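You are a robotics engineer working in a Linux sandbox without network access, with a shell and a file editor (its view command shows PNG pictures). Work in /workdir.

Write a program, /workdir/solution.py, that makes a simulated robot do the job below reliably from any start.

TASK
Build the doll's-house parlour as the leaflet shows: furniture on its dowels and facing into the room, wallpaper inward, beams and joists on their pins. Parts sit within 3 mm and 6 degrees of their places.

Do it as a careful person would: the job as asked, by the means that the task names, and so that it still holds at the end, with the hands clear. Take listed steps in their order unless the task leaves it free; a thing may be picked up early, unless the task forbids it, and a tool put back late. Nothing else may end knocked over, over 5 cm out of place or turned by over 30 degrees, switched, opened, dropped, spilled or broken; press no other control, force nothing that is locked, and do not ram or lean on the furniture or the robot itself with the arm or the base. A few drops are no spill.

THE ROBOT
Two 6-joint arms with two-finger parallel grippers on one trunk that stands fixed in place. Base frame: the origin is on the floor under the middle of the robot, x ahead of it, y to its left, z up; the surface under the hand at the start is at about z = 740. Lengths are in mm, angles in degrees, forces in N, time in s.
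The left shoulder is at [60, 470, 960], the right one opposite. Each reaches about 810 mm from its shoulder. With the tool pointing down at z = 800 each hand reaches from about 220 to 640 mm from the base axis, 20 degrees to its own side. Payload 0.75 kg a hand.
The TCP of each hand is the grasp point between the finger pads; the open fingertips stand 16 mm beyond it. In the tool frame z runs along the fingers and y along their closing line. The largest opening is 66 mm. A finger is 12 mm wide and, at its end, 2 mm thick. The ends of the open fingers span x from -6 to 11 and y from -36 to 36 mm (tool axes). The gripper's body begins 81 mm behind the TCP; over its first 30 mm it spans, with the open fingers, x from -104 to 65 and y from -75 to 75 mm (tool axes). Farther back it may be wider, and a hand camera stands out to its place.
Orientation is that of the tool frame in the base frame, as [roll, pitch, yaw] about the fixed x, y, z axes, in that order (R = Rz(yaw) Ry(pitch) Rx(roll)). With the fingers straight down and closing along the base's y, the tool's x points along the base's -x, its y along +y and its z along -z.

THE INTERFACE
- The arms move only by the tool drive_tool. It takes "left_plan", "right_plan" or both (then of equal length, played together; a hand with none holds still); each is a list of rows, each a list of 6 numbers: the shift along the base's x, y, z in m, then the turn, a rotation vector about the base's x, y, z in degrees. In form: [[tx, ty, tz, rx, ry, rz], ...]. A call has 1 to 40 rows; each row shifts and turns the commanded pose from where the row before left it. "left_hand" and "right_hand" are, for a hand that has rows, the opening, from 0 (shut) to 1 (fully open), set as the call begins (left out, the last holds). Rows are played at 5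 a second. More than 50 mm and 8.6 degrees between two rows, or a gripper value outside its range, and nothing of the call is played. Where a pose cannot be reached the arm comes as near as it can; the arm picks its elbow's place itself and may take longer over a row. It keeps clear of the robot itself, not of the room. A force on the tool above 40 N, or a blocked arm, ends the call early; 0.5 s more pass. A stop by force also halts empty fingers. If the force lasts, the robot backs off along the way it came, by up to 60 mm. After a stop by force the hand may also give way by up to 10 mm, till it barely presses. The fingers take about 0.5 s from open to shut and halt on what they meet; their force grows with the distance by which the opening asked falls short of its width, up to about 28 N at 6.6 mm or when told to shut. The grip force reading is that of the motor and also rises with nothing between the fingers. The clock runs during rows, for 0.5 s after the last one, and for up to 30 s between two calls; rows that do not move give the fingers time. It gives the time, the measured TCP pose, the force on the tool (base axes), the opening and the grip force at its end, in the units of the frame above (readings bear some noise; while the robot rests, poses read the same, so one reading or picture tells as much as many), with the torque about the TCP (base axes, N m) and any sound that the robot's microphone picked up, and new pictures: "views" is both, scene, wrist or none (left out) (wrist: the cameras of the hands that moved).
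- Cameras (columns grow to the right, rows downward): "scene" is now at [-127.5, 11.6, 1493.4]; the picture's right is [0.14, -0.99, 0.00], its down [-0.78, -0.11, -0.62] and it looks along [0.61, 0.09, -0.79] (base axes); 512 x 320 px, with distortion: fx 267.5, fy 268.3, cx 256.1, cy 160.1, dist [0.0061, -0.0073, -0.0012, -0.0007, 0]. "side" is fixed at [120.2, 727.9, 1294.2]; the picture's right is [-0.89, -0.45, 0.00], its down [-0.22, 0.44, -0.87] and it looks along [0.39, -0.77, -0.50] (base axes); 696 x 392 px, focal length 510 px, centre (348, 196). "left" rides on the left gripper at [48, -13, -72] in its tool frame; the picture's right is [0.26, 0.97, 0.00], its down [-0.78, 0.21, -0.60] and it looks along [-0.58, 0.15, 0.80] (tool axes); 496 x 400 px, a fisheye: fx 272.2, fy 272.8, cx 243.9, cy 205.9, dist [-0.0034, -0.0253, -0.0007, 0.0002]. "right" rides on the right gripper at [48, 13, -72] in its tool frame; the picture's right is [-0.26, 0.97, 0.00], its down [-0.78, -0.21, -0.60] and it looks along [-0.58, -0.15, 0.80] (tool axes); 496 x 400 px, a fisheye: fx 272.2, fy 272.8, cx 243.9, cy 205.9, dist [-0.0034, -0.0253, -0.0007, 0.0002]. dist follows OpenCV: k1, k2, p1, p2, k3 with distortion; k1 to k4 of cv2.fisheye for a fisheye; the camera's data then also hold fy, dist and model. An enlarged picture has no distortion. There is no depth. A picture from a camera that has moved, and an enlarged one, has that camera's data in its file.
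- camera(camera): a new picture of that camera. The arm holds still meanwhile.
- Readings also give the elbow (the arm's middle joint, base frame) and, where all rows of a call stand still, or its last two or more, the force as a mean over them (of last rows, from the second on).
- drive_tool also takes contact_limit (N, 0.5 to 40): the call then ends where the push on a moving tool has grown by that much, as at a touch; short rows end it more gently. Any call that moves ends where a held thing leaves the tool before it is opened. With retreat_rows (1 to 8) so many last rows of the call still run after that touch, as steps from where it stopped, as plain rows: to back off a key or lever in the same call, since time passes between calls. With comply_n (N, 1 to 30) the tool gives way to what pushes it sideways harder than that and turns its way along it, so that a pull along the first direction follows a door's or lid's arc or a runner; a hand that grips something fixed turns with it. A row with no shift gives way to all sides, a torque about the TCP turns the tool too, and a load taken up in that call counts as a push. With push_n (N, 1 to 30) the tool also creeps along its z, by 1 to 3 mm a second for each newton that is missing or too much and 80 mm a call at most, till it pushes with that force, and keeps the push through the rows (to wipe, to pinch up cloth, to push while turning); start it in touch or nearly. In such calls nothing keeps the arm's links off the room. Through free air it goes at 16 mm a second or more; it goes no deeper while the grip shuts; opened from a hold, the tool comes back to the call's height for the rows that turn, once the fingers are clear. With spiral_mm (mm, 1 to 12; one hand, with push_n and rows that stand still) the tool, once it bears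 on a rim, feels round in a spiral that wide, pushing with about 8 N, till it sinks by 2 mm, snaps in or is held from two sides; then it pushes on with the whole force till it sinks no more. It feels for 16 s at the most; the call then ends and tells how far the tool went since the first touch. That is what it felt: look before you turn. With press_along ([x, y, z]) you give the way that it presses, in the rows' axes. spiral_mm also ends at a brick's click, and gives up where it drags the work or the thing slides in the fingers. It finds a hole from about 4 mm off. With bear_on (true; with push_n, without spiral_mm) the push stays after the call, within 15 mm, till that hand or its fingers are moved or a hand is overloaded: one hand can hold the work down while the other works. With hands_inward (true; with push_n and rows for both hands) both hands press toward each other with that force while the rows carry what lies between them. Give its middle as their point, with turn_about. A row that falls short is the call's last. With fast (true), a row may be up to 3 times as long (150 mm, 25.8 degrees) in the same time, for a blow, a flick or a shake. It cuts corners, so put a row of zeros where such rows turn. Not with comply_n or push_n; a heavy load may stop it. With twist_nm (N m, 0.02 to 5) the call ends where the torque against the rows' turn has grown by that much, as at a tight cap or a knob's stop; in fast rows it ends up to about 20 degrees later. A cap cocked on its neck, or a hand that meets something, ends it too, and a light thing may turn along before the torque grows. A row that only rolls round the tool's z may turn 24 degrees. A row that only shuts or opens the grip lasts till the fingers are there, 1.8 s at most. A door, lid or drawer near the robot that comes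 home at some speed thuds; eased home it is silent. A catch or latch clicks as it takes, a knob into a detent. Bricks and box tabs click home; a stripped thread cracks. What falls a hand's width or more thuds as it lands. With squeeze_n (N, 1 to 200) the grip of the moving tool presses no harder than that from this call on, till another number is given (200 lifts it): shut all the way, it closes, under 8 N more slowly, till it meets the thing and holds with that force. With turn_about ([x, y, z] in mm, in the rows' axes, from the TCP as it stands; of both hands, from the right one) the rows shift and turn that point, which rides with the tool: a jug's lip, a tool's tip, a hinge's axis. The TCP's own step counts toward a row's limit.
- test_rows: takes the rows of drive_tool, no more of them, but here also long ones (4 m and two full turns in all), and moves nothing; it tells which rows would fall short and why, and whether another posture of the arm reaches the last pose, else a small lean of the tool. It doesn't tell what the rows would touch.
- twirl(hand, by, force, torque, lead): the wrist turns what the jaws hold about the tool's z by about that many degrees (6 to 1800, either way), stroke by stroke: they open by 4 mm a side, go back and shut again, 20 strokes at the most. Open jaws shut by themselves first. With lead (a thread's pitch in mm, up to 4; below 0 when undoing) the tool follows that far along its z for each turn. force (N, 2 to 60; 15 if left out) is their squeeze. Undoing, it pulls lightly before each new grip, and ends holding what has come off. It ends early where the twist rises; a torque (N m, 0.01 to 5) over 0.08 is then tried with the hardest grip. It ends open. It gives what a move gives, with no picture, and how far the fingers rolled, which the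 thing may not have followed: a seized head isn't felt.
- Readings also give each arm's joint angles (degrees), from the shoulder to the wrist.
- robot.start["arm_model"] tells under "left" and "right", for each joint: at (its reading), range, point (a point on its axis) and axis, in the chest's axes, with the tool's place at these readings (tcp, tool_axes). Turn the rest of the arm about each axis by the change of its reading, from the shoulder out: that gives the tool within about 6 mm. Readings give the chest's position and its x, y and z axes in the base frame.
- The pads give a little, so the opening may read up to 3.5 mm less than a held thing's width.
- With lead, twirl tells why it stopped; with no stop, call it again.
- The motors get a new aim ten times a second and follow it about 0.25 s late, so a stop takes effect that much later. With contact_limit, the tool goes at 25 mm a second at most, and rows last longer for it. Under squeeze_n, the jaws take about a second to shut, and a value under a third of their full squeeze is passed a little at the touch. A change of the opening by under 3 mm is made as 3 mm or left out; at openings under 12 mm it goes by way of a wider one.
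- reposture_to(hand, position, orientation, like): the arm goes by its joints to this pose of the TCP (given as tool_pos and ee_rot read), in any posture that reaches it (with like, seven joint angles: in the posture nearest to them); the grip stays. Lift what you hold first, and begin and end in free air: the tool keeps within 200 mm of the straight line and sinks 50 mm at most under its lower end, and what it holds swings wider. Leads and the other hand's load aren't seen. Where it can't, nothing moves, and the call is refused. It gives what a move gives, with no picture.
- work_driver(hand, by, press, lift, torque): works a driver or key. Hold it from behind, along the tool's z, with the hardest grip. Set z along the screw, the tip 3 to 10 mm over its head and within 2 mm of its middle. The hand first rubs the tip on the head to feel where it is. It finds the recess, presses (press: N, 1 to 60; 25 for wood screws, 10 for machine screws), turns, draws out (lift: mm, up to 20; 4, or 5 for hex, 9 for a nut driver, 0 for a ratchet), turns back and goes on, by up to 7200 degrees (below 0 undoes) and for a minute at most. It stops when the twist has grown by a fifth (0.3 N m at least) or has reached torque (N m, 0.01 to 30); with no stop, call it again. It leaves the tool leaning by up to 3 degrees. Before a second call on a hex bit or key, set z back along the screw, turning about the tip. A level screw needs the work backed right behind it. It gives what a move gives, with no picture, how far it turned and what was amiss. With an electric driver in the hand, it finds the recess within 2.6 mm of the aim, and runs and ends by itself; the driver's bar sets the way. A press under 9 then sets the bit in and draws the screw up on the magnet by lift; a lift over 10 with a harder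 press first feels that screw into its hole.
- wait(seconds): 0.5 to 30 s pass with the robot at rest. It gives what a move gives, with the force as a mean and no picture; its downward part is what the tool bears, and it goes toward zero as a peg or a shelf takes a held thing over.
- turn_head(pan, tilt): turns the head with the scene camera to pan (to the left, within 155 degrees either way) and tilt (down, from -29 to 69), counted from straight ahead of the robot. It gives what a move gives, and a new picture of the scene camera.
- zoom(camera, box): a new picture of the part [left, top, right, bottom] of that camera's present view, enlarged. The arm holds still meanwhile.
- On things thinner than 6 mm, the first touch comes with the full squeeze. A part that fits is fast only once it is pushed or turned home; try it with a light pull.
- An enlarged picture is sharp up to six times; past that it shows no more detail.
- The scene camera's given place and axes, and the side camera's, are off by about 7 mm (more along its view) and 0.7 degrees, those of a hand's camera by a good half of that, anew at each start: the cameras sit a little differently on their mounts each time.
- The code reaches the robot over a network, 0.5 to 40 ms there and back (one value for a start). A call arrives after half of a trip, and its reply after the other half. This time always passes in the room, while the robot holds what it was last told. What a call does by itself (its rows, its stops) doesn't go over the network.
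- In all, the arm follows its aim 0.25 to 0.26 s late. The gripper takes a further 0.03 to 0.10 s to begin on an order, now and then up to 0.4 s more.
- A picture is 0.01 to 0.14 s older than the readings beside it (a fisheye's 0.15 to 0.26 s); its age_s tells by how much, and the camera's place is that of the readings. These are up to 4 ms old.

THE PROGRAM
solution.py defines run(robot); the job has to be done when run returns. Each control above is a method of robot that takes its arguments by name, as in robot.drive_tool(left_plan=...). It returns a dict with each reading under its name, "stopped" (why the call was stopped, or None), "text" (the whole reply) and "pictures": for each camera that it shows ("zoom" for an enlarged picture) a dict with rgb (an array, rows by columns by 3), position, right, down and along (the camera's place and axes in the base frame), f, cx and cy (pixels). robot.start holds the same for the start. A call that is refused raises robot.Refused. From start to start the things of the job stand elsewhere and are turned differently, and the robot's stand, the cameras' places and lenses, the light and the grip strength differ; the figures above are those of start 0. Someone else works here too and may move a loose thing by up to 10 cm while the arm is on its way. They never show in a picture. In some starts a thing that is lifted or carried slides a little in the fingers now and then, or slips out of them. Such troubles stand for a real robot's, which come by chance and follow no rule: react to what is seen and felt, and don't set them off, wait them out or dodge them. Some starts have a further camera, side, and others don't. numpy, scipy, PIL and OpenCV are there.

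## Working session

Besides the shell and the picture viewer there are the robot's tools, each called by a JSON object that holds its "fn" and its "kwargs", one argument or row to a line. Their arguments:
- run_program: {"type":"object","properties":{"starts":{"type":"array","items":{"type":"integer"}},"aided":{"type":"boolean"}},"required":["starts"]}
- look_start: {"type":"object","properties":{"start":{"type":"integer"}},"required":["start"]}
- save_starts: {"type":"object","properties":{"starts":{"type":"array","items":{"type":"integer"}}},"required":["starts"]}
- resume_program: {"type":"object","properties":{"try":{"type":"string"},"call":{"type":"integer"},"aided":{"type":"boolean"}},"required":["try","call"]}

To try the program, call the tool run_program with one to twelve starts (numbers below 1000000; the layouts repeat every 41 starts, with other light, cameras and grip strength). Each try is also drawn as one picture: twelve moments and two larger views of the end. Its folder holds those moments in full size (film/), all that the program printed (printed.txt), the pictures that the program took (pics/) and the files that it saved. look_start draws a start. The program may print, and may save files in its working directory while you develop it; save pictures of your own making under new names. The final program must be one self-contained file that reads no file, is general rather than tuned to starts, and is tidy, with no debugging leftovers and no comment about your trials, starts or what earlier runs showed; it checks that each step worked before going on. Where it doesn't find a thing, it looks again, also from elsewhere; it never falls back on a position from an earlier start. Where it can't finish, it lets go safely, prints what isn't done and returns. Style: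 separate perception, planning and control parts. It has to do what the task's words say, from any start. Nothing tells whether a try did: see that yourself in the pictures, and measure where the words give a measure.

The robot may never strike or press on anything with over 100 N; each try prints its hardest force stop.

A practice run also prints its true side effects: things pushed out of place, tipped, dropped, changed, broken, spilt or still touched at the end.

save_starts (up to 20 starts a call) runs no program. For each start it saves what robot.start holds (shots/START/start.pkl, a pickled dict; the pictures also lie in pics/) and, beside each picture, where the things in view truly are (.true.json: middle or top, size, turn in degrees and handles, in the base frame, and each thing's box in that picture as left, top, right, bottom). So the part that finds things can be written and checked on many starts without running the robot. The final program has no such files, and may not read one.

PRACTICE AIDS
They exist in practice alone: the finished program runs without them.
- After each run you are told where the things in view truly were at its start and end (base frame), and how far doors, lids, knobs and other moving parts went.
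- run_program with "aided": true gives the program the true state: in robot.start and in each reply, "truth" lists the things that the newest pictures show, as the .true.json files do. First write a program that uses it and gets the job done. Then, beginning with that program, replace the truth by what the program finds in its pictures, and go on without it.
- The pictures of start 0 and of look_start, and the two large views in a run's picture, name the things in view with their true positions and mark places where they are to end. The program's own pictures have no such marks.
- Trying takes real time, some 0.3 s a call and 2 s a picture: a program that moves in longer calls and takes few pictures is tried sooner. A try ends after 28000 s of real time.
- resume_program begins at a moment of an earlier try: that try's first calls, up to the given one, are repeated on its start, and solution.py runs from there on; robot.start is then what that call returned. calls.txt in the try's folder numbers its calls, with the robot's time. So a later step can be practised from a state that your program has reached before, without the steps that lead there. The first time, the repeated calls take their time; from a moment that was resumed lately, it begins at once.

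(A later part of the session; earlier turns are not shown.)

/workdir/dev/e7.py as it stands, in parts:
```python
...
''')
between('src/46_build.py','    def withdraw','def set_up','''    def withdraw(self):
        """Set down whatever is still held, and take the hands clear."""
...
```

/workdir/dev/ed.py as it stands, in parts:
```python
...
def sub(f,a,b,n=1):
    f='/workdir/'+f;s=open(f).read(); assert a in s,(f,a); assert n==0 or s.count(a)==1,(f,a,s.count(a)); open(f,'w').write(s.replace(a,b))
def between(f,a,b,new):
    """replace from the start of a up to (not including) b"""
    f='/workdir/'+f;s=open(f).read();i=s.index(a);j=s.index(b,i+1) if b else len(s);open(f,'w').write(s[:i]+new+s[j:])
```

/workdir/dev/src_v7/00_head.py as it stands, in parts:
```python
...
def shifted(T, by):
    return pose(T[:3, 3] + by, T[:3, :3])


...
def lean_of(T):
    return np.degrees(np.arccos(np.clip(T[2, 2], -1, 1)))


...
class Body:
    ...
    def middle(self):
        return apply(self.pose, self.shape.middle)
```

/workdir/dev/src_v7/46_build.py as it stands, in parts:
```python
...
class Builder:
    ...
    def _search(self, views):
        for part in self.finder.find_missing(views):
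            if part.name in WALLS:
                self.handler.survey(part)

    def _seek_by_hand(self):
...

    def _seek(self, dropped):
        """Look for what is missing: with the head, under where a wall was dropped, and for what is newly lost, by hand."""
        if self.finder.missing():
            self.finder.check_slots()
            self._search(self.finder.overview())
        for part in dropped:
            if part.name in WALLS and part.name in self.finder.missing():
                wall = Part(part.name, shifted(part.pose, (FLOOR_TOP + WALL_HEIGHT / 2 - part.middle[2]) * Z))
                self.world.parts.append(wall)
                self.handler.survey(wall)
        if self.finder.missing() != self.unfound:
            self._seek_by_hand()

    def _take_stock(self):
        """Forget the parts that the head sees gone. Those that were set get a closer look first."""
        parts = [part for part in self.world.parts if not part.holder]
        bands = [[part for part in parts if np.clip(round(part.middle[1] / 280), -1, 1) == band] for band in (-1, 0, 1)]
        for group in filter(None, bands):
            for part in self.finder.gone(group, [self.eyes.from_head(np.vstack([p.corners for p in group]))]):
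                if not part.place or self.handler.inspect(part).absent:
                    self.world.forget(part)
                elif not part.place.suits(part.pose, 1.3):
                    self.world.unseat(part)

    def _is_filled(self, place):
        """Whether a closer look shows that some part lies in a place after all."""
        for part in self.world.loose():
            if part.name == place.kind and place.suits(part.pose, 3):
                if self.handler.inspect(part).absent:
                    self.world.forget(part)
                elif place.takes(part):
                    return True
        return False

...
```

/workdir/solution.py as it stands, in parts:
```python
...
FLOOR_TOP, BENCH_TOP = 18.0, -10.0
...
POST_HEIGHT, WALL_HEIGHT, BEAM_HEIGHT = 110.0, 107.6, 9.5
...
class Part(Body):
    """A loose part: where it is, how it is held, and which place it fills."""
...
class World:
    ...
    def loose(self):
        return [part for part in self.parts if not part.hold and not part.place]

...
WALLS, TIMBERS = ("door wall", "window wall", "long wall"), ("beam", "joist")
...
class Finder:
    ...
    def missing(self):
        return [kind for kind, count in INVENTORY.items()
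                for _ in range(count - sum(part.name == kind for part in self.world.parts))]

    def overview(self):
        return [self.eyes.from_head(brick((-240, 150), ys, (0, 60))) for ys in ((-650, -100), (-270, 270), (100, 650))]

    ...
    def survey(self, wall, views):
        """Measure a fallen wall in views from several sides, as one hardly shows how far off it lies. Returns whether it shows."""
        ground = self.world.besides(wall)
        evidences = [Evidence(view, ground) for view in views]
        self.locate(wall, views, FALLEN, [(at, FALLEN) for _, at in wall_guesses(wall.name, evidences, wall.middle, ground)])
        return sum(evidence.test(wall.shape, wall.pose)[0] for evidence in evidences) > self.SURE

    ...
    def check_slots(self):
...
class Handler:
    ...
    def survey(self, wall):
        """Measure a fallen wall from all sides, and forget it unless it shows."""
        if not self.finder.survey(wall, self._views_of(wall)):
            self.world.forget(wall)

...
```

View /tmp/w13.png

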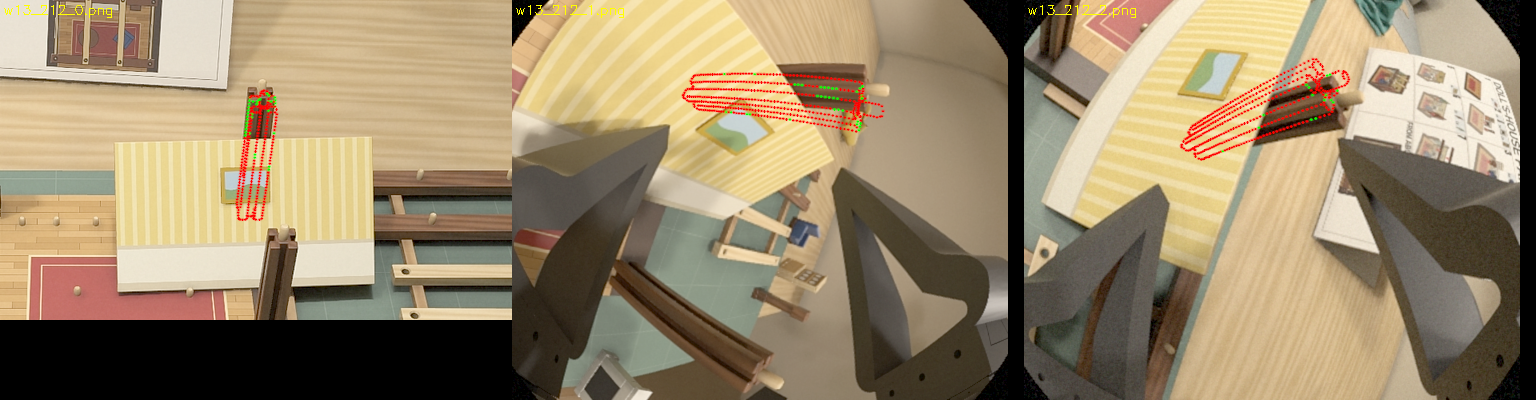

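```bash
cd /workdir; python3 - <<'EOF'
import sys;sys.path.insert(0,'dev')
from ed import *
f='src/46_build.py'
between(f,'    def _seek(self, dropped):','    def _take_stock(self):','''    def _seek_by_head(self):
        if self.finder.missing():
            self.finder.check_slots()
            self._search(self.finder.overview())

    def _find_walls(self, dropped):
        """Measure the fallen walls. One that the head sees edge-on is looked for under where it was dropped."""
        for wall in self.world.loose():
            if wall.name in WALLS and lean_of(wall.pose) > 8:
                self.handler.survey(wall)
        for part in dropped:
            if part.name in WALLS:
                self._seek_by_head()
                if part.name in self.finder.missing():
                    wall = Part(part.name, shifted(part.pose, (FLOOR_TOP + WALL_HEIGHT / 2 - part.middle[2]) * Z))
                    self.world.parts.append(wall)
                    self.handler.survey(wall)

''')
sub(f,'''        for part in self.world.loose():
            if part.name in WALLS and lean_of(part.pose) > 8:
                self.handler.survey(part)
        self._take_stock()
        self._seek(dropped)
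''','''        self._find_walls(dropped)
        self._take_stock()
        self._seek_by_head()
        if self.finder.missing() != self.unfound:
            self._seek_by_hand()
''')
EOF
./build.sh; python3 dev/chk.py; awk 'length>130' solution.py | wc -l; awk 'length>120' solution.py | wc -l; wc -l solution.py; cat src/00_head.py src/15_arm.py
```

```text
undefined set()
unused ['_', '_reply']
27
87
3086 solution.py
"""Build the doll's-house parlour with two arms.

The file has four parts: geometry and models, perception, planning and control.
Lengths are in mm and angles in degrees; a pose is a 4 x 4 matrix.
"""
import contextlib
import copy
import itertools

import cv2
import numpy as np
from scipy.ndimage import gaussian_filter1d, maximum_filter1d
from scipy.spatial import ConvexHull
from scipy.spatial.transform import Rotation

# ======================================================================================
# Geometry
# ======================================================================================

X, Y, Z = np.eye(3)


def unit(v):
    v = np.asarray(v, float)
    return v / np.maximum(np.linalg.norm(v, axis=-1, keepdims=True), 1e-12)


def turn(vector):
    """Rotation matrix of a rotation vector in degrees."""
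    return cv2.Rodrigues(np.radians(np.asarray(vector, float)))[0]


def turn_vector(matrix):
    return Rotation.from_matrix(matrix[:3, :3]).as_rotvec(degrees=True)


def pose(position=(0, 0, 0), rotation=None):
    T = np.eye(4)
    T[:3, 3] = position
    if rotation is not None:
        T[:3, :3] = rotation
    return T


def upright(x, y, z, yaw):
    return pose((x, y, z), turn(yaw * Z))


def inverse(T):
    return pose(-T[:3, :3].T @ T[:3, 3], T[:3, :3].T)


def apply(T, points):
    return np.asarray(points, float) @ T[:3, :3].T + T[:3, 3]


def shifted(T, by):
    return pose(T[:3, 3] + by, T[:3, :3])


def motion(twist, pivot):
    """The rigid motion that turns by twist[3:] about pivot and shifts by twist[:3]."""
    R = turn(twist[3:])
    return pose(pivot + twist[:3] - R @ pivot, R)


def level_motion(old, new):
    """The motion on a level surface that takes two points to two others."""
    a, b = (complex(*(pair[1] - pair[0])[:2]) for pair in (old, new))
    return motion(np.r_[(new - old).mean(0) * (1, 1, 0), np.angle(b / a, deg=True) * Z], old.mean(0))


def twist_of(M, pivot):
    return np.r_[apply(M, pivot) - pivot, turn_vector(M)]


def gap(A, B):
    """Shift and turn, in the outer frame, that lead from pose A to pose B."""
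    return np.r_[B[:3, 3] - A[:3, 3], turn_vector(B[:3, :3] @ A[:3, :3].T)]


def blend(A, B, share):
    step = gap(A, B) * share
    return pose(A[:3, 3] + step[:3], turn(step[3:]) @ A[:3, :3])


def yaw_of(T):
    return np.degrees(np.arctan2(T[1, 0], T[0, 0]))


def lean_of(T):
    return np.degrees(np.arccos(np.clip(T[2, 2], -1, 1)))


def slab(z, xs, ys):
    return [(x, y, z) for x in xs for y in ys]


def brick(xs, ys, zs):
    return slab(zs[0], xs, ys) + slab(zs[1], xs, ys)


class Solid:
    """A convex piece of one colour. Trust says how well its edges match the real thing."""

    def __init__(self, points, colour, trust=1.0):
        self.points, self.colour, self.trust = np.asarray(points, float), colour, trust


def box(xs, ys, zs, colour, trust=1.0):
    return Solid(list(itertools.product(xs, ys, zs)), colour, trust)


def lathe(x, y, profile, colour, trust=1.0, sides=12):
    """A round piece about an upright axis; profile lists (radius, height)."""
    a = np.arange(sides) * 2 * np.pi / sides
    grow = 2 / (1 + np.cos(np.pi / sides))
    return Solid([(x + grow * r * np.cos(t), y + grow * r * np.sin(t), z)
                  for r, z in profile for t in a], colour, trust)


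def moved(solid, T):
    return Solid(apply(T, solid.points), solid.colour, solid.trust)


class Shape:
    """Convex solids and printed lines, laid out for ray casting, edge sampling and clearance tests."""

    def __init__(self, solids, lines=()):
        self.solids, self.lines = solids, np.array(lines, float).reshape(-1, 2, 3)
        self.points = np.vstack([s.points for s in solids])
        planes, owner, edges, volumes, first = [], [], [], [], 0
        for index, solid in enumerate(solids):
            hull = ConvexHull(solid.points)
            alike = np.abs(hull.equations[:, None] - hull.equations).max(-1) < 1e-5
            kept, face = np.unique(alike.argmax(1), return_inverse=True)
            for a, neighbours in enumerate(hull.neighbors):
                for k, b in enumerate(neighbours):
                    if face[a] < face[b]:
                        ends = np.delete(hull.simplices[a], k) + first
                        edges.append((*ends, face[a] + len(owner), face[b] + len(owner)))
            planes.append(hull.equations[kept])
            volumes.append(hull.volume)
            owner += [index] * len(kept)
            first += len(solid.points)
        self.planes, self.owner, self.edges = np.vstack(planes), np.array(owner), np.array(edges)
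        normals = self.planes[:, :3]
        self.creased = (normals[self.edges[:, 2]] * normals[self.edges[:, 3]]).sum(1) < 0.6
        self.colours = np.array([solids[i].colour for i in owner], float)
        self.trust = np.array([solids[i].trust for i in owner])
        self.low, self.high = self.points.min(0), self.points.max(0)
        self.middle = (self.low + self.high) / 2
        self.centre = np.average([s.points.mean(0) for s in solids], axis=0, weights=volumes)
        self.radius = np.linalg.norm(self.points - self.middle, axis=1).max()
        spans = [np.c_[s.points.min(0), s.points.max(0)] for s in solids]
        self.blocks = np.array([brick(*span) for span in spans if np.ptp(span, axis=1).min() > 0.6], float)

    def cast(self, origin, rays):
        """For rays from one origin: one over the distance to the first hit (0: none), and its face."""
        height = self.planes[:, :3] @ origin + self.planes[:, 3]
        height[np.abs(height) < 1e-6] = 1e-6
        outside = np.bincount(self.owner, height > 0) > 0
        front = np.flatnonzero(height > 0)
        back = np.flatnonzero((height < 0) & outside[self.owner])
        if not len(front):
            return np.zeros(len(rays)), np.zeros(len(rays), int)
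        slopes = (-self.planes[:, :3] / height[:, None]).astype(np.float32)
        rays = rays.T.astype(np.float32)
        entries = slopes[front] @ rays
        starts = np.flatnonzero(np.diff(self.owner[front], prepend=-1))
        enter = np.minimum.reduceat(entries, starts)
        leave = np.maximum.reduceat(slopes[back] @ rays,
                                    np.flatnonzero(np.diff(self.owner[back], prepend=-1)))
        enter[(enter <= leave) | (enter < 0)] = 0
        solid = np.flatnonzero(outside)[enter.argmax(0)]
        entries[self.owner[front][:, None] != solid] = np.inf
        return enter.max(0), front[entries.argmin(0)]


class Body:
    """A shape at a pose."""

    def __init__(self, name, shape, at=None):
        self.name, self.shape, self.pose = name, shape, np.eye(4) if at is None else at

    @property
    def middle(self):
        return apply(self.pose, self.shape.middle)


# The arms. Joint angles q hold six values; all of these functions take stacks of them too.

SIDES = {"left": 1, "right": -1}
SHOULDER, HEAD = np.array([60.0, 470.0, 960.0]), np.array([-125.0, 0, 1490])
LINKS = np.array([(0, 0, 0), (59.5, 0, 300), (0, 0, 300), (0, 0, 0), (0, 0, 0), (0, 0, 199.8)])
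UPPER_ARM, ELBOW_KINK = np.hypot(59.5, 300), np.degrees(np.arctan2(59.5, 300))
JOINT_LOW, JOINT_HIGH = np.array([-90, -60, 15, -172, 11, -172]), np.array([110, 70, 174, 172, 124, 172])


def spin(axis, angle):
    """Rotation matrices about the coordinate axis of that index."""
    angle = np.radians(angle)
    R = np.zeros(np.shape(angle) + (3, 3))
    a, b = (axis + 1) % 3, (axis + 2) % 3
    R[..., axis, axis] = 1
    R[..., a, a] = R[..., b, b] = np.cos(angle)
    R[..., b, a], R[..., a, b] = np.sin(angle), -np.sin(angle)
    return R


def link_poses(side, q):
    """Pose of each link at its far end, in the base frame; the last one is the tool's."""
    q = np.asarray(q, float)
    poses = np.tile(np.eye(4), q.shape + (1, 1))
    R, p = np.eye(3), SHOULDER * (1, side, 1)
    for j, axis in enumerate((2, 1, 1, 2, 1, 2)):
        R = R @ spin(axis, q[..., j] * (-side if axis == 2 else 1))
        p = p + R @ LINKS[j]
        poses[..., j, :3, :3], poses[..., j, :3, 3] = R, p
    return poses


def forward(side, q):
    return link_poses(side, q)[..., 5, :, :]


def joint_axes(side, links):
    return np.array([-side * T[:3, 2] if j in (0, 3, 5) else T[:3, 1] for j, T in enumerate(links)])


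def joint_motions(side, q, pivot):
    """The twist about pivot that one degree of each joint makes, as columns."""
    links = link_poses(side, q)
    axes, points = joint_axes(side, links), links[[0, 0, 1, 2, 3, 4], :3, 3]
    return np.c_[np.radians(np.cross(axes, pivot - points)), axes].T


def gravity_levers(side, q):
    """For each joint, the torque of a unit weight at unit distance along upper arm, forearm and hand."""
    links = link_poses(side, q)
    along = np.array([unit(links[1, :3, :3] @ LINKS[1]), links[2, :3, 2], links[5, :3, 2]])
    return joint_axes(side, links) @ np.cross(Z, along).T * (np.arange(6)[:, None] <= (1, 2, 4))


def backward(side, T):
    """Joint angles, with the elbow up, for tool poses; beyond reach the elbow comes out straight."""
    wrist = T[..., :3, 3] - LINKS[5, 2] * T[..., :3, 2] - SHOULDER * (1, side, 1)
    heading = np.degrees(np.arctan2(wrist[..., 1], wrist[..., 0]))
    bend = np.arccos(np.clip(((wrist ** 2).sum(-1) - UPPER_ARM ** 2 - 300 ** 2) / (600 * UPPER_ARM), -1, 1))
    shoulder = np.degrees(np.arctan2(np.hypot(wrist[..., 0], wrist[..., 1]), wrist[..., 2])
                          - np.arctan2(300 * np.sin(bend), UPPER_ARM + 300 * np.cos(bend))) - ELBOW_KINK
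    elbow = np.degrees(bend) + ELBOW_KINK
    M = np.swapaxes(spin(2, heading) @ spin(1, shoulder + elbow), -1, -2) @ T[..., :3, :3]
    hand = np.degrees([np.arctan2(M[..., 1, 2], M[..., 0, 2]), np.arccos(np.clip(M[..., 2, 2], -1, 1)),
                       np.arctan2(M[..., 2, 1], -M[..., 2, 0])])
    return np.stack([-side * heading, shoulder, elbow, -side * hand[0], hand[1], -side * hand[2]], -1)


def within_limits(q, margin=0.0):
    return ((q > JOINT_LOW + margin) & (q < JOINT_HIGH - margin)).all(-1)


# The middle of the pads, in the tool frame; how much wider than a part the fingers open, and how wide to scoop one up.
PAD, PLAY, SCOOP_GAPE = np.array([3.0, 0, 6.5]), 14.0, 58.0


def hand_pieces(side, opening):
    """Corners of the convex pieces of a hand, in the tool frame; the two finger ends come first."""
    tip = slab(16, (-1.5, 9.5), (0, 2)) + slab(-34, (-19, 19), (3, 23.5))
    root = brick((-27, 30), (4, 28), (-34, -78))
    fingers = [(np.array(piece) + (0, opening / 2, 0)) * (1, s, 1) for piece in (tip, root) for s in (-1, 1)]
    return np.array(fingers + [brick((-22, 30), both(77), (-77, -108)), brick((-120, -22), both(25), (-84, -140)),
                               brick((30, 65), both(13) - 13 * side, (-69, -105)),
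                               brick((-42, 32), both(32), (-108, -225))], float)


def hand_blocks(side, opening):
    """The same hand as boxes along the tool's axes, with its tapering fingers cut in slices."""
    pieces, cuts = hand_pieces(side, opening), (0, 0.12, 0.27, 0.48, 0.72, 1)
    return np.vstack([[np.vstack([p[:4] + share * (p[4:] - p[:4]) for share in ends])
                       for p in pieces[:2] for ends in zip(cuts, cuts[1:])], pieces[2:]])


FOREARM = np.array([brick(both(28), both(32), (25, -320))], float)
UPPER_LINK = np.array([slab(25, both(38), both(44)) + slab(-300, both(38) - 59.5, both(44))], float)


def arm_mask(pieces):
    return Shape([Solid(corners, RUBBER, 0) for corners in pieces])


PALM_MASKS = {side: arm_mask(hand_pieces(side, 0)[4:]) for side in (-1, 1)}
LINK_MASKS = {1: arm_mask(UPPER_LINK), 2: arm_mask([*FOREARM, brick(both(46), both(48), (-215, -345))])}
```

```bash
cd /workdir; sed -n 140,345p src/20_vision.py; cat src/22_reckon.py src/24_kit.py; sed -n 60,144p src/40_hand.py
```

```text
        offsets = np.array([-2.6, -0.5, 0.5, 2.6])
        rays = view.rays(pixels + offsets[:, None, None] * across)
        hits = Hits(list(bodies) + list(others), eye, rays.reshape(-1, 3))
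        colour, normal = hits.colour.reshape(4, -1, 3), hits.normal.reshape(4, -1, 3)
        distance = np.linalg.norm(points - eye, axis=1)
        nearest = hits.distance.reshape(4, -1)
        slack = 1 + 4 * distance / view.focal[0]
        own = hits.body.reshape(4, -1) == owner[keep]
        visible = (own & (np.abs(nearest - distance) < 3 * slack))[1:3].any(0) & (nearest[1:3].min(0) > distance - 3 * slack)
        visible &= own.all(0) | ~own[1:3].all(0)
        blocked = (hits.trust.reshape(4, -1) == 0).any(0)
        tones = tone(colour)
        step = tones[2] - tones[1]
        unknown = np.isnan(step).any(1)
        differs = (unknown | (np.abs(step).max(1) > 0.06) | ((normal[1] * normal[2]).sum(1) < 0.6)
                   | (np.abs(nearest[1] - nearest[2]) > 6 * slack))
        change = np.nan_to_num(np.abs(tones[[0, 3]] - tones[[1, 2]])).max((0, 2))
        crowded = change > 0.08 + 0.25 * np.nan_to_num(np.abs(step).max(1))
        good = np.flatnonzero(visible & ~blocked & np.where(is_line, ~differs & ~crowded, differs))
        good = good[np.unique(np.linspace(0, len(good) - 1, min(len(good), most)).astype(int))]
        self.points, self.pixels, self.across = points[good], pixels[good], across[good]
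        self.step, self.is_line, self.distance = step[good], is_line[good], distance[good]
        self.colours, self.own = colour[1:3, good], own[1:3, good]
        _, edge, length = np.unique(source[keep][good], return_inverse=True, return_counts=True)
        self.trust = trust[keep][good] * np.where(crowded[good], 0.35, 1) / (1 + sameness * length[edge])
        sheet = np.cross(rays[1], tangents)[good]
        self.gradient = sheet / ((sheet * (rays[2] - rays[1])[good]).sum(1) * self.distance + 1e-12)[:, None]

    def _candidates(self, index, body, spacing):
        shape, view = body.shape, self.view
        eye = apply(inverse(body.pose), view.pose[:3, 3])
        facing = shape.planes[:, :3] @ eye + shape.planes[:, 3] > 0
        a, b = facing[shape.edges[:, 2]], facing[shape.edges[:, 3]]
        trust = shape.trust[shape.edges[:, 2]]
        chosen = np.flatnonzero(((a != b) | (a & shape.creased)) & (trust > 0))
        ends = np.vstack([shape.points[shape.edges[chosen, :2]], shape.lines])
        trust = np.r_[trust[chosen], np.full(len(shape.lines), 0.6)]
        name = np.r_[chosen, -1 - np.arange(len(shape.lines))]
        run = ends[:, 1] - ends[:, 0]
        sweep = np.arccos(np.clip((unit(ends[:, 0] - eye) * unit(ends[:, 1] - eye)).sum(1), -1, 1))
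        count = np.floor(sweep * view.focal[0] / spacing + name * 0.618 % 1).astype(int)
        edge = np.repeat(np.arange(len(ends)), count)
        share = (np.arange(len(edge)) - np.repeat(np.cumsum(count) - count, count) + 0.5) / count[edge]
        return (apply(body.pose, ends[edge, 0] + share[:, None] * run[edge]),
                unit(run[edge]) @ body.pose[:3, :3].T, np.full(len(edge), index), trust[edge],
                name[edge] < 0, name[edge])

    def __len__(self):
        return len(self.points)

    def search(self, reach):
        """Find, for each point, the places across its edge where the picture may show that edge, and their odds."""
        self.offsets = np.arange(-reach - 3, reach + 3.1, 0.5)
        grid = self.pixels[:, None] + self.offsets[:, None] * self.across[:, None]
        along = self.across[:, None, ::-1] * (1, -1)
        strips = [self.view.sample(grid + k * along) for k in (-2, 0, 2)]
        rgb = sum(strips) / 3
        tones = tone(gaussian_filter1d(rgb, 1.0, axis=1)) - self.view.tint
        slope = np.linalg.norm(gaussian_filter1d(rgb, 1.3, axis=1, order=1), axis=2)
        light = rgb[self.is_line].sum(2)
        slope[self.is_line] = -gaussian_filter1d(light - light.mean(1, keepdims=True), 2.6, axis=1, order=2, truncate=6)
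        left, right = np.roll(slope, 1, 1), np.roll(slope, -1, 1)
        self.place = self.offsets + 0.25 * (left - right) / np.minimum(left + right - 2 * slope, -1e-6)
        i, j = np.nonzero((slope > left) & (slope >= right) & (np.abs(self.offsets) <= reach) & self.view.inside(grid, 1))
        askew = np.linalg.norm(gaussian_filter1d(strips[2] - strips[0], 1.3, axis=1)[i, j], axis=1) / 8
        ridge = np.maximum(tones[i, j, 0] - np.maximum(tones[i, j - 6, 0], tones[i, j + 6, 0]), 0)
        self.odds = np.zeros(slope.shape)
        self.odds[i, j] = np.where(self.is_line[i], 1.5 * (ridge ** 2 / (ridge ** 2 + 0.0015)) ** 2,
                                   self._odds(i, tones[i, [j - 4, j + 4]], askew / (np.abs(slope[i, j]) + 1e-6)))
        return self

    def _odds(self, points, sides, slant):
        """The odds that steps in the picture are the edges of some points, given the tones on their two sides."""
        jump, expected, colours, own = sides[1] - sides[0], self.step[points], self.colours[:, points], self.own[:, points]
        power = ((jump * (1, 1.5, 1)) ** 2).sum(1)
        spread = (0.8, 0.1, 0.14) + 0.35 * np.abs(expected) + 0.06 * np.abs(expected[:, :1])
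        misfit = np.nan_to_num((((jump - 0.85 * expected) / spread) ** 2).sum(1), nan=1.5)
        agreement = np.tanh(jump[:, 0] / 0.15) * np.tanh(expected[:, 0] / 0.4) + np.tanh((jump * expected)[:, 1:].sum(1) / 0.02)
        alike = np.nan_to_num(resemblance(sides, colours), nan=0.4)
        spilt = np.nan_to_num(resemblance(sides, colours[::-1])) * ~(np.abs(expected).max(1) < 0.01)
        return np.exp(3.3 * power / (power + 0.012) + 1.2 * power / (power + 0.15) + 1.6 / (1 + slant ** 2)
                      + 1.7 * np.exp(-0.35 * misfit) + 0.55 * np.nan_to_num(agreement)
                      + 1.8 * np.where(own, alike, 1).min(0) + (~own * (1.25 * alike - 2.2 * spilt)).sum(0) - 8.1)

    def jacobian(self, pivot):
        """Pixels that each point moves across its edge per mm and per degree about pivot."""
        return np.c_[self.gradient, np.radians(np.cross(self.points - pivot, self.gradient))]

    def match(self, predicted, width):
        """For each point: where its edge lies, near the predicted offset, and the odds that it shows there."""
        weight = self.odds * np.exp(-((self.place - predicted[:, None]) / width) ** 2)
        odds = weight.sum(1)
        return (weight * self.place).sum(1) / (odds + 1e-12), odds

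    def support(self, predicted, width):
        """How well the picture backs each row of predicted offsets."""
        blurred = maximum_filter1d(np.log(1 + self.odds / 0.05) / 3, 2 * int(width) + 1, axis=1)
        blurred = gaussian_filter1d(blurred, max(width, 0.8), axis=1)
        blurred[:, [0, -1]] = 0
        index = np.clip(np.rint((predicted - self.offsets[0]) * 2), 0, len(self.offsets) - 1).astype(int)
        return blurred[np.arange(len(self)), index] @ self.trust


class Fit:
    """A rigid motion about a pivot that brings model edges onto picture edges.

    Slacks hold, for each outline, the covariance of what its view alone may be off by. Backing is
    above 0 as far as the pictures show the edges there, and below 0 as far as they don't.
    """

    def __init__(self, outlines, slacks, pivot, prior, offset, widths, start):
        self.twist, self.own = start, np.zeros((len(outlines), 6))
        jacobians = [o.jacobian(pivot) for o in outlines]
        for width in widths:
            grams, pulls, self.counts, backing = [], [], [], 0.0
            for outline, J, slack, own in zip(outlines, jacobians, slacks, self.own):
                place, odds = outline.match(J @ (self.twist + own), width)
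                sure = odds / (odds + 0.08)
                backing += np.log((odds + 0.04) / 0.15) @ outline.trust
                weighted = J.T * sure * outline.trust / (1.5 * width ** 2)
                damping = np.linalg.inv(np.eye(6) + weighted @ J @ slack)
                grams.append(damping @ weighted @ J)
                pulls.append(damping @ weighted @ place)
                self.counts.append(float(sure @ outline.trust))
            self.information = sum(grams)
            self.twist = np.linalg.solve(self.information + prior, sum(pulls) - prior @ offset)
            self.own = [slack @ (pull - gram @ self.twist) for slack, pull, gram in zip(slacks, pulls, grams)]
        self.covariance = np.linalg.inv(self.information + prior)
        self.count, self.backing, self.size = sum(self.counts), backing, sum(o.trust.sum() for o in outlines)
        self.worth = 0.6 * backing - 0.5 * (offset + self.twist) @ prior @ (offset + self.twist)
        self.share = self.count / max(self.size, 1e-6)
        self.motion = motion(self.twist, pivot)


def align(outline_of, move, pivot, covariance, rounds=4, slack_of=lambda view: np.zeros((6, 6))):
    """Fit edges, given the covariance of the motion about pivot that may be needed.

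    outline_of() gives the present outlines and move(M) shifts the model by M.
    Returns the last Fit, or None where too little of the model is in view.
    """
    prior, total, fit = np.linalg.inv(covariance), np.eye(4), None
    doubt, random = covariance, np.random.default_rng(0)
    for _ in range(rounds):
        outlines = [o for o in outline_of() if len(o) >= 8]
        if not outlines:
            return None
        jacobians, slacks = [o.jacobian(pivot) for o in outlines], [slack_of(o.view) for o in outlines]
        J = np.vstack(jacobians)
        spread = np.percentile(np.sqrt(((J @ doubt) * J).sum(1)), 80)
        loose = max(np.median(np.sqrt(((j @ slack) * j).sum(1))) for j, slack in zip(jacobians, slacks))
        for o in outlines:
            o.search(int(np.clip(2.6 * np.hypot(spread, loose) + 2, 4, 48)))
        offset = twist_of(total, pivot)
        starts, width = [np.zeros(6)], max(spread, 1.0)
        if spread > 1.5:
            starts, width = _likely_twists(outlines, jacobians, doubt, spread, random), 1.5 + spread / 12
        widths = np.geomspace(1.3 * np.hypot(width, min(loose, 2)), 0.7, 6)
        fits = [Fit(outlines, slacks, pivot, prior, offset, widths, start) for start in starts]
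        fit = max(fits, key=lambda f: f.worth)
        move(fit.motion)
        total = fit.motion @ total
        travel = np.percentile(np.abs(J @ fit.twist), 90)
        if travel < 0.7 and spread < 3:
            break
        doubt = doubt * min(1.0, (0.5 + 0.2 * travel) / max(spread, 1e-6)) ** 2
    return fit


def _likely_twists(outlines, jacobians, covariance, spread, random):
    """Search the motions that the covariance allows; returns the few best that differ."""
    root, J = np.linalg.cholesky(covariance), np.vstack(jacobians)
    units = random.normal(size=(int(np.clip(250 * spread, 500, 4000)), 6)) * 1.15
    units[0] = 0
    best = units[:1]
    for share, width in ((0.3, 0.3), (0.12, 0.18), (0.05, 0.08), (0, 0.05)):
        twists = units @ root.T
        value = sum(o.support((twists @ j.T).astype(np.float32), max(1.0, width * spread * 2))
                    for o, j in zip(outlines, jacobians)) - (units ** 2).sum(1)
        best = units[np.argsort(-value)[:40]]
        units = np.vstack([best, np.repeat(best, 15, 0) + share * random.normal(size=(600, 6))])
    kept = []
    for twist in best @ root.T:
        if all(np.std(J @ (twist - other)) > 1.5 for other in kept):
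            kept.append(twist)
    return kept[:4]


def spread_of(shift, angle):
    """Covariance of a motion from the deviations of its shifts and turns."""
    return np.diag(np.r_[np.broadcast_to(shift, 3), np.broadcast_to(angle, 3)].astype(float) ** 2)


def locate_camera(view, landmarks, others, covariance, carried=()):
    """Correct view.pose, and the bodies carried with the camera, by bodies whose poses are known."""
    def move(M):
        for thing in (view, *carried):
            thing.pose = inverse(M) @ thing.pose

    return align(lambda: [Outline(view, landmarks, [*others, *carried])], move, view.pose[:3, 3].copy(), covariance)


def repivot(covariance, old, new):
    """The covariance of a motion about one pivot, as that about another."""
    A = np.eye(6)
    A[:3, 3:] = np.radians(np.cross(np.eye(3), new - old)).T
    return A @ covariance @ A.T


class Reckoning:
    """Where the kit and the hands truly are, given what the motors read.

    A Kalman filter learns the kit's place and each arm's errors (of its joints' zeros, gears
    and sag, and of its links) from what the hand cameras see. It also follows a remainder that
    holds only near the present posture.
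    """

    ARM = np.r_[[1.6] * 6, [0.5] * 12, [0.3] * 6, [0.06] * 3, [0.12] * 3, [1.0] * 8, [0.5] * 3]
    FLEETING = np.r_[24:30, 38:41]

    def __init__(self, kit):
        self.first_kit, self.last = kit, {}
        self.covariance = np.diag(np.r_[12, 12, 12, 0.8, self.ARM, self.ARM] ** 2)
        self.state = np.zeros(len(self.covariance))

    @property
    def kit(self):
        return pose(self.first_kit[:3, 3] + self.state[:3], turn(self.state[3] * Z) @ self.first_kit[:3, :3])

    def shift_kit(self, M):
        self.first_kit = pose(self.first_kit[:3, 3] + self.kit[:3, :3] @ M[:3, 3], self.first_kit[:3, :3] @ M[:3, :3])

    def _slots(self, side):
        return 4 + np.arange(len(self.ARM)) + (side < 0) * len(self.ARM)

    @staticmethod
    def _features(side, q):
        links, angle = link_poses(side, q), np.radians(q - (30, 35, 75, 0, 60, 0))
        sag = gravity_levers(side, q) @ (1.0, 0.55, 0.4)
        bend = np.hstack([np.diag(f) for f in (np.ones(6), np.sin(angle), np.cos(angle) - 1, sag, np.ones(6))])
        return bend, np.c_[np.eye(3), links[1, :3, 2], links[2, :3, 2], links[5, :3, :3], np.eye(3)]

    def errors(self, side, q):
        """What has to be added to the joint angles, and then to the tool's position."""
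        bend, shift = self._features(side, q)
        state = self.state[self._slots(side)]
        return bend @ state[:30], shift @ state[30:]

    def tool(self, side, q):
        """The tool's pose in the kit frame at these readings."""
        bend, shift = self.errors(side, q)
        return inverse(self.kit) @ shifted(forward(side, q + bend), shift)

    def readings(self, side, tool):
        """The readings at which the tool has this pose in the kit frame."""
        goal = self.kit @ tool
        q = backward(side, goal)
        for _ in range(3):
            bend, shift = self.errors(side, q)
            q = backward(side, shifted(goal, -shift)) - bend
        return q

    def arrive(self, side, q):
        kept = np.exp(-np.linalg.norm(q - self.last.get(side, q)) / 40)
        self.last[side], slots = q, self._slots(side)[self.FLEETING]
        self.state[slots] *= kept
        self.covariance[slots] *= kept
        self.covariance[:, slots] *= kept
        self.covariance[slots, slots] += (1 - kept ** 2) * self.ARM[self.FLEETING] ** 2

    def _sensitivity(self, side, q, pivot):
        bend, shift = self._features(side, q)
        kit, H = self.kit, np.zeros((6, len(self.state)))
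        H[:3, :3], H[:, 3] = -np.eye(3), -np.r_[np.radians(np.cross(Z, apply(kit, pivot) - kit[:3, 3])), Z]
        H[:, self._slots(side)] = np.c_[joint_motions(side, q + self.errors(side, q)[0], apply(kit, pivot)) @ bend,
                                        np.vstack([shift, 0 * shift])]
        return np.kron(np.eye(2), kit[:3, :3].T) @ H

    def doubt(self, side, q, pivot):
        """Covariance of the hand's pose, as a motion about pivot."""
        H = self._sensitivity(side, q, pivot)
        return H @ self.covariance @ H.T + spread_of(0.25, 0.07)

    def learn(self, side, q, pivot, twist, information):
        """Take in that the hand was seen to lie off by twist."""
        prior = self.doubt(side, q, pivot)
        gain = self.covariance @ self._sensitivity(side, q, pivot).T @ np.linalg.inv(prior)
        self.state += gain @ twist
        self.covariance -= gain @ (prior - np.linalg.inv(np.linalg.inv(prior) + information)) @ gain.T


def find_kit(view):
    """The kit's pose in the frame of view.pose, from a picture of the whole bench; None if it isn't there."""
    cell, bench = 6.0, Body("bench", BENCH_SHAPE)
    xs, ys = np.meshgrid(np.arange(-100, 1200, cell), np.arange(-900, 900, cell), indexing="ij")
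    pixels = view.project(np.dstack([xs, ys, np.full_like(xs, 755)]))
    hues = np.ascontiguousarray(tone(view.sample(pixels))[..., 1:], np.float32)
    us, vs = np.meshgrid(np.arange(-432, 433, cell), np.arange(-432, 433, cell), indexing="ij")
    eye = np.array([0, 0, 5000.0])
    plan = Hits(FIXTURES + [bench], eye, unit(np.dstack([us, vs, 0 * us]).reshape(-1, 3) - eye))
    pattern = np.nan_to_num(tone(plan.colour)[:, 1:]).reshape(us.shape + (2,)).astype(np.float32)
    region = ((us > MAT_X[0] - 30) & (us < MAT_X[1] + 30) & (np.abs(vs) < MAT_Y[1] + 30)).astype(np.float32)
    pattern = (pattern - pattern[region > 0].mean(0)) * region[..., None]
    best, middle = (0, None), (len(us) - 1) / 2
    for yaw in range(-90, 91, 5):
        turned = cv2.warpAffine(pattern, cv2.getRotationMatrix2D((middle, middle), yaw, 1), us.shape)
        _, score, _, (column, row) = cv2.minMaxLoc(cv2.matchTemplate(hues, turned, cv2.TM_CCORR))
        if score > best[0]:
            best = score, upright(xs[row, 0] + middle * cell, ys[0, column] + middle * cell, 750, yaw)
    if best[1] is None:
        return None
    read = view.pose
    view.pose = inverse(best[1]) @ read
    view.balance(FIXTURES)

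    def move(M):
        view.pose = inverse(M) @ view.pose

    fit = align(lambda: [Outline(view, FIXTURES, [bench])], move, np.zeros(3), spread_of(9, (0.7, 0.7, 2)), rounds=6)
    if fit is None or fit.share < 0.4:
        return None
    level = turn(yaw_of(read @ inverse(view.pose)) * Z)
    return pose(read[:3, 3] - level @ view.pose[:3, 3], level)
        self.slack[:, 1] = np.clip(self.slack[:, 1] + gain[:, 1] * miss, -0.12, 0.3)
        self.command = forward(self.side, backward(self.side, self.command) - gain[:, 0] * miss)

    def lose_track(self):
        self.command = forward(self.side, self.q + self._lead(self.q, 0))
        self.slack_doubt[:, 0, 0] += 0.5 ** 2

    def _rows_to(self, goal):
        """Rows that take the command to a pose, in the steps of 0.1 mm and 0.01 degrees that the robot takes."""
        step, rows = gap(self.command, goal), []
        for left in range(int(max(np.linalg.norm(step[:3]) / 49, np.linalg.norm(step[3:]) / 8.5)) + 1, 0, -1):
            step = gap(self.command, goal) / left
            shift, angle = step[:3].round(1), step[3:].round(2)
            self.command = pose(self.command[:3, 3] + shift, turn(angle) @ self.command[:3, :3])
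            rows.append([*(shift / 1000).round(4).tolist(), *angle.tolist()])
        return rows

    def swing_to(self, q):
        """Go by the joints, through free air, to a known command."""
        goal = forward(self.side, q + self._lead(q, 0))
        self.link.call("reposture_to", hand=self.name, position=goal[:3, 3].tolist(), like=np.insert(q, 2, 0).tolist(),
                       orientation=Rotation.from_matrix(goal[:3, :3]).as_euler("xyz", degrees=True).tolist())
        self.command = goal

    def rows_along(self, postures, press, settle):
        """Rows that play postures (as readings), one a row, bearing down by the depths in press."""
        if self.command is None:
            self.lose_track()
        commands, self.heading, anchor = [], np.zeros(6), self.q
        for index, q in enumerate(postures):
            ahead = postures[min(index + 2, len(postures) - 1)] - anchor
            self.heading = np.where(np.abs(ahead) > (0.02, 0.04, 0.04, 0.05, 0.05, 0.1), np.sign(ahead), self.heading)
            self.heading = np.where(np.abs(q - anchor) > 0.1, np.sign(q - anchor), self.heading)
            anchor = np.where(self.heading * (q - anchor) > 0, q, anchor)
            commands.append(q + self._lead(q, self.heading))
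        if not commands:
            return [STILL] * settle
        commands += [commands[-1]] * settle + [postures[-1] + self._lead(postures[-1], 0)]
        depths = np.pad(press + np.zeros(len(postures)), (0, settle + 1), "edge")
        return [row for q in commands + np.outer(depths, self._pressing(postures[-1])) for row in self._rows_to(forward(self.side, q))]

    def follow(self, postures, **options):
        return drive({self: postures}, **options)


def drive(ways, free=True, press=0.0, settle=2, opening=None, look=False, **options):
    """Lead one hand, or both together, along their postures. Free says that nothing is expected to touch."""
    starts, link = {hand: hand.q for hand in ways}, next(iter(ways)).link
    plans = {hand.name + "_plan": hand.rows_along(way, press, settle) for hand, way in ways.items()}
    count, free = max(map(len, plans.values())), free and not np.any(press)
    if opening is not None:
        options.update({hand.name + "_hand": float(np.clip(opening / FULL_OPENING, 0, 1)) for hand in ways})
    for chunk in np.array_split(np.arange(count), (count + 39) // 40):
        rows = {key: [plan[k] if k < len(plan) else STILL for k in chunk] for key, plan in plans.items()}
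        reply = link.call("drive_tool", views="wrist" if look and chunk[-1] == count - 1 else "none", **rows, **options)
        astray = [hand for hand in ways if reply["stopped"] or f"{hand.name} hand out of reach" in reply["text"]]
        for hand in astray:
            free = False
            hand.lose_track()
        if reply["stopped"]:
            raise Trouble(reply["stopped"])
        for hand in astray:
            if len(ways[hand]) and np.linalg.norm(gap(hand.read_tool, forward(hand.side, ways[hand][-1]))) > 8:
                raise Trouble(f"the {hand.name} arm fell short")
    for hand, way in ways.items():
        if free and len(way):
            hand.learn(starts[hand], way[-1])
    return reply


class Link:
    """The robot, and the latest of its readings."""

    def __init__(self, robot):
        self.robot, self.listeners = robot, []

    def call(self, control, **arguments):
        try:
            reply = getattr(self.robot, control)(**arguments)
        except self.robot.Refused as refusal:
            raise Trouble(f"{control} was refused: {refusal}") from None
        if "left_tool_pos" in reply:
            for listener in self.listeners:
                listener(reply)
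        return reply
```

```bash
cd /workdir && ls && wc -l src/*.py solution.py && awk 'length>120' solution.py | wc -l && cat build.sh && ls dev runs | head -150
```

```text
__pycache__
build.sh
dev
pics
runs
shots
solution.py
src
start0
v
   188 src/00_head.py
   178 src/10_models.py
   105 src/15_arm.py
   345 src/20_vision.py
    82 src/22_reckon.py
   112 src/23_world.py
    34 src/24_kit.py
   248 src/25_search.py
   130 src/26_eyes.py
   143 src/27_finder.py
   150 src/30_paths.py
   180 src/31_grasps.py
   354 src/33_plans.py
   144 src/40_hand.py
   103 src/42_moves.py
   291 src/44_job.py
    71 src/45_slide.py
   228 src/46_build.py
  3086 solution.py
  6172 total
87
#!/bin/sh
# build.sh [dev files]: concatenate the sources (and dev add-ons) into solution.py
cd /workdir; cat src/*.py "$@" > solution.py
dev:
P.json
a1.py
a2.py
a3.py
a4.py
a5.py
a6.py
b1.py
b2.py
b3.py
b4.py
b5.py
b6.py
b7.py
b8.npy
b8.py
ba.pkl
ba.py
base.py
bench.py
bench_a.pkl
bench_base.pkl
body.pkl
bv.py
c1.py
c2.py
chk.py
d1.py
dlog.py
dq.py
e1.py
e2.py
e3.py
e4.py
e5.py
e6.py
e7.py
e8.py
ed.py
el.py
f1.py
f2.py
f3.py
f4.py
falls.pkl
g1.py
g2.py
gt.pkl
gt.py
hyp_k0.pkl
hyp_k12.pkl
hyp_k4.pkl
l2.sh
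lf.py
lf2.py
lg.sh
lib.py
m1.py
m2.pkl
m2.py
m3.py
m4.py
m5.py
m6.pkl
m6.py
m7.py
m8.py
mont.py
n1.py
n2.py
overlays
p1.py
plot.py
pm.py
r1.py
rec.py
recidx.pkl
res.sh
resume.txt
rl.py
s0.py
s1.py
s2.py
s3.py
s4.py
s5.py
s6.py
s7.py
s8.py
spy.py
src_v1
src_v2
src_v3
src_v4
src_v5
src_v6
src_v7
state.py
surveys
sv.py
t.py
t1.py
t2.py
t3.py
t4.py
truth.py
util.py
w1.py
w10.py
w11.py
w12.py
w13.py
w2.py
w3.py
w4.py
w5.py
w6.py
w7.py
w8.py
w9.py
worlds
x1.py
x2.py
x3.py
x4.py
x5.py
x6.py
x7.py
x8.py
x9.py

runs:
002_start1
004_start0
005_start0
006_start0
007_start0
008_start0
009_start0
010_start0
011_start0
011_start3
011_start4
012_start0
012_start4
013_start0
013_start4
014_start4
015_start4
```

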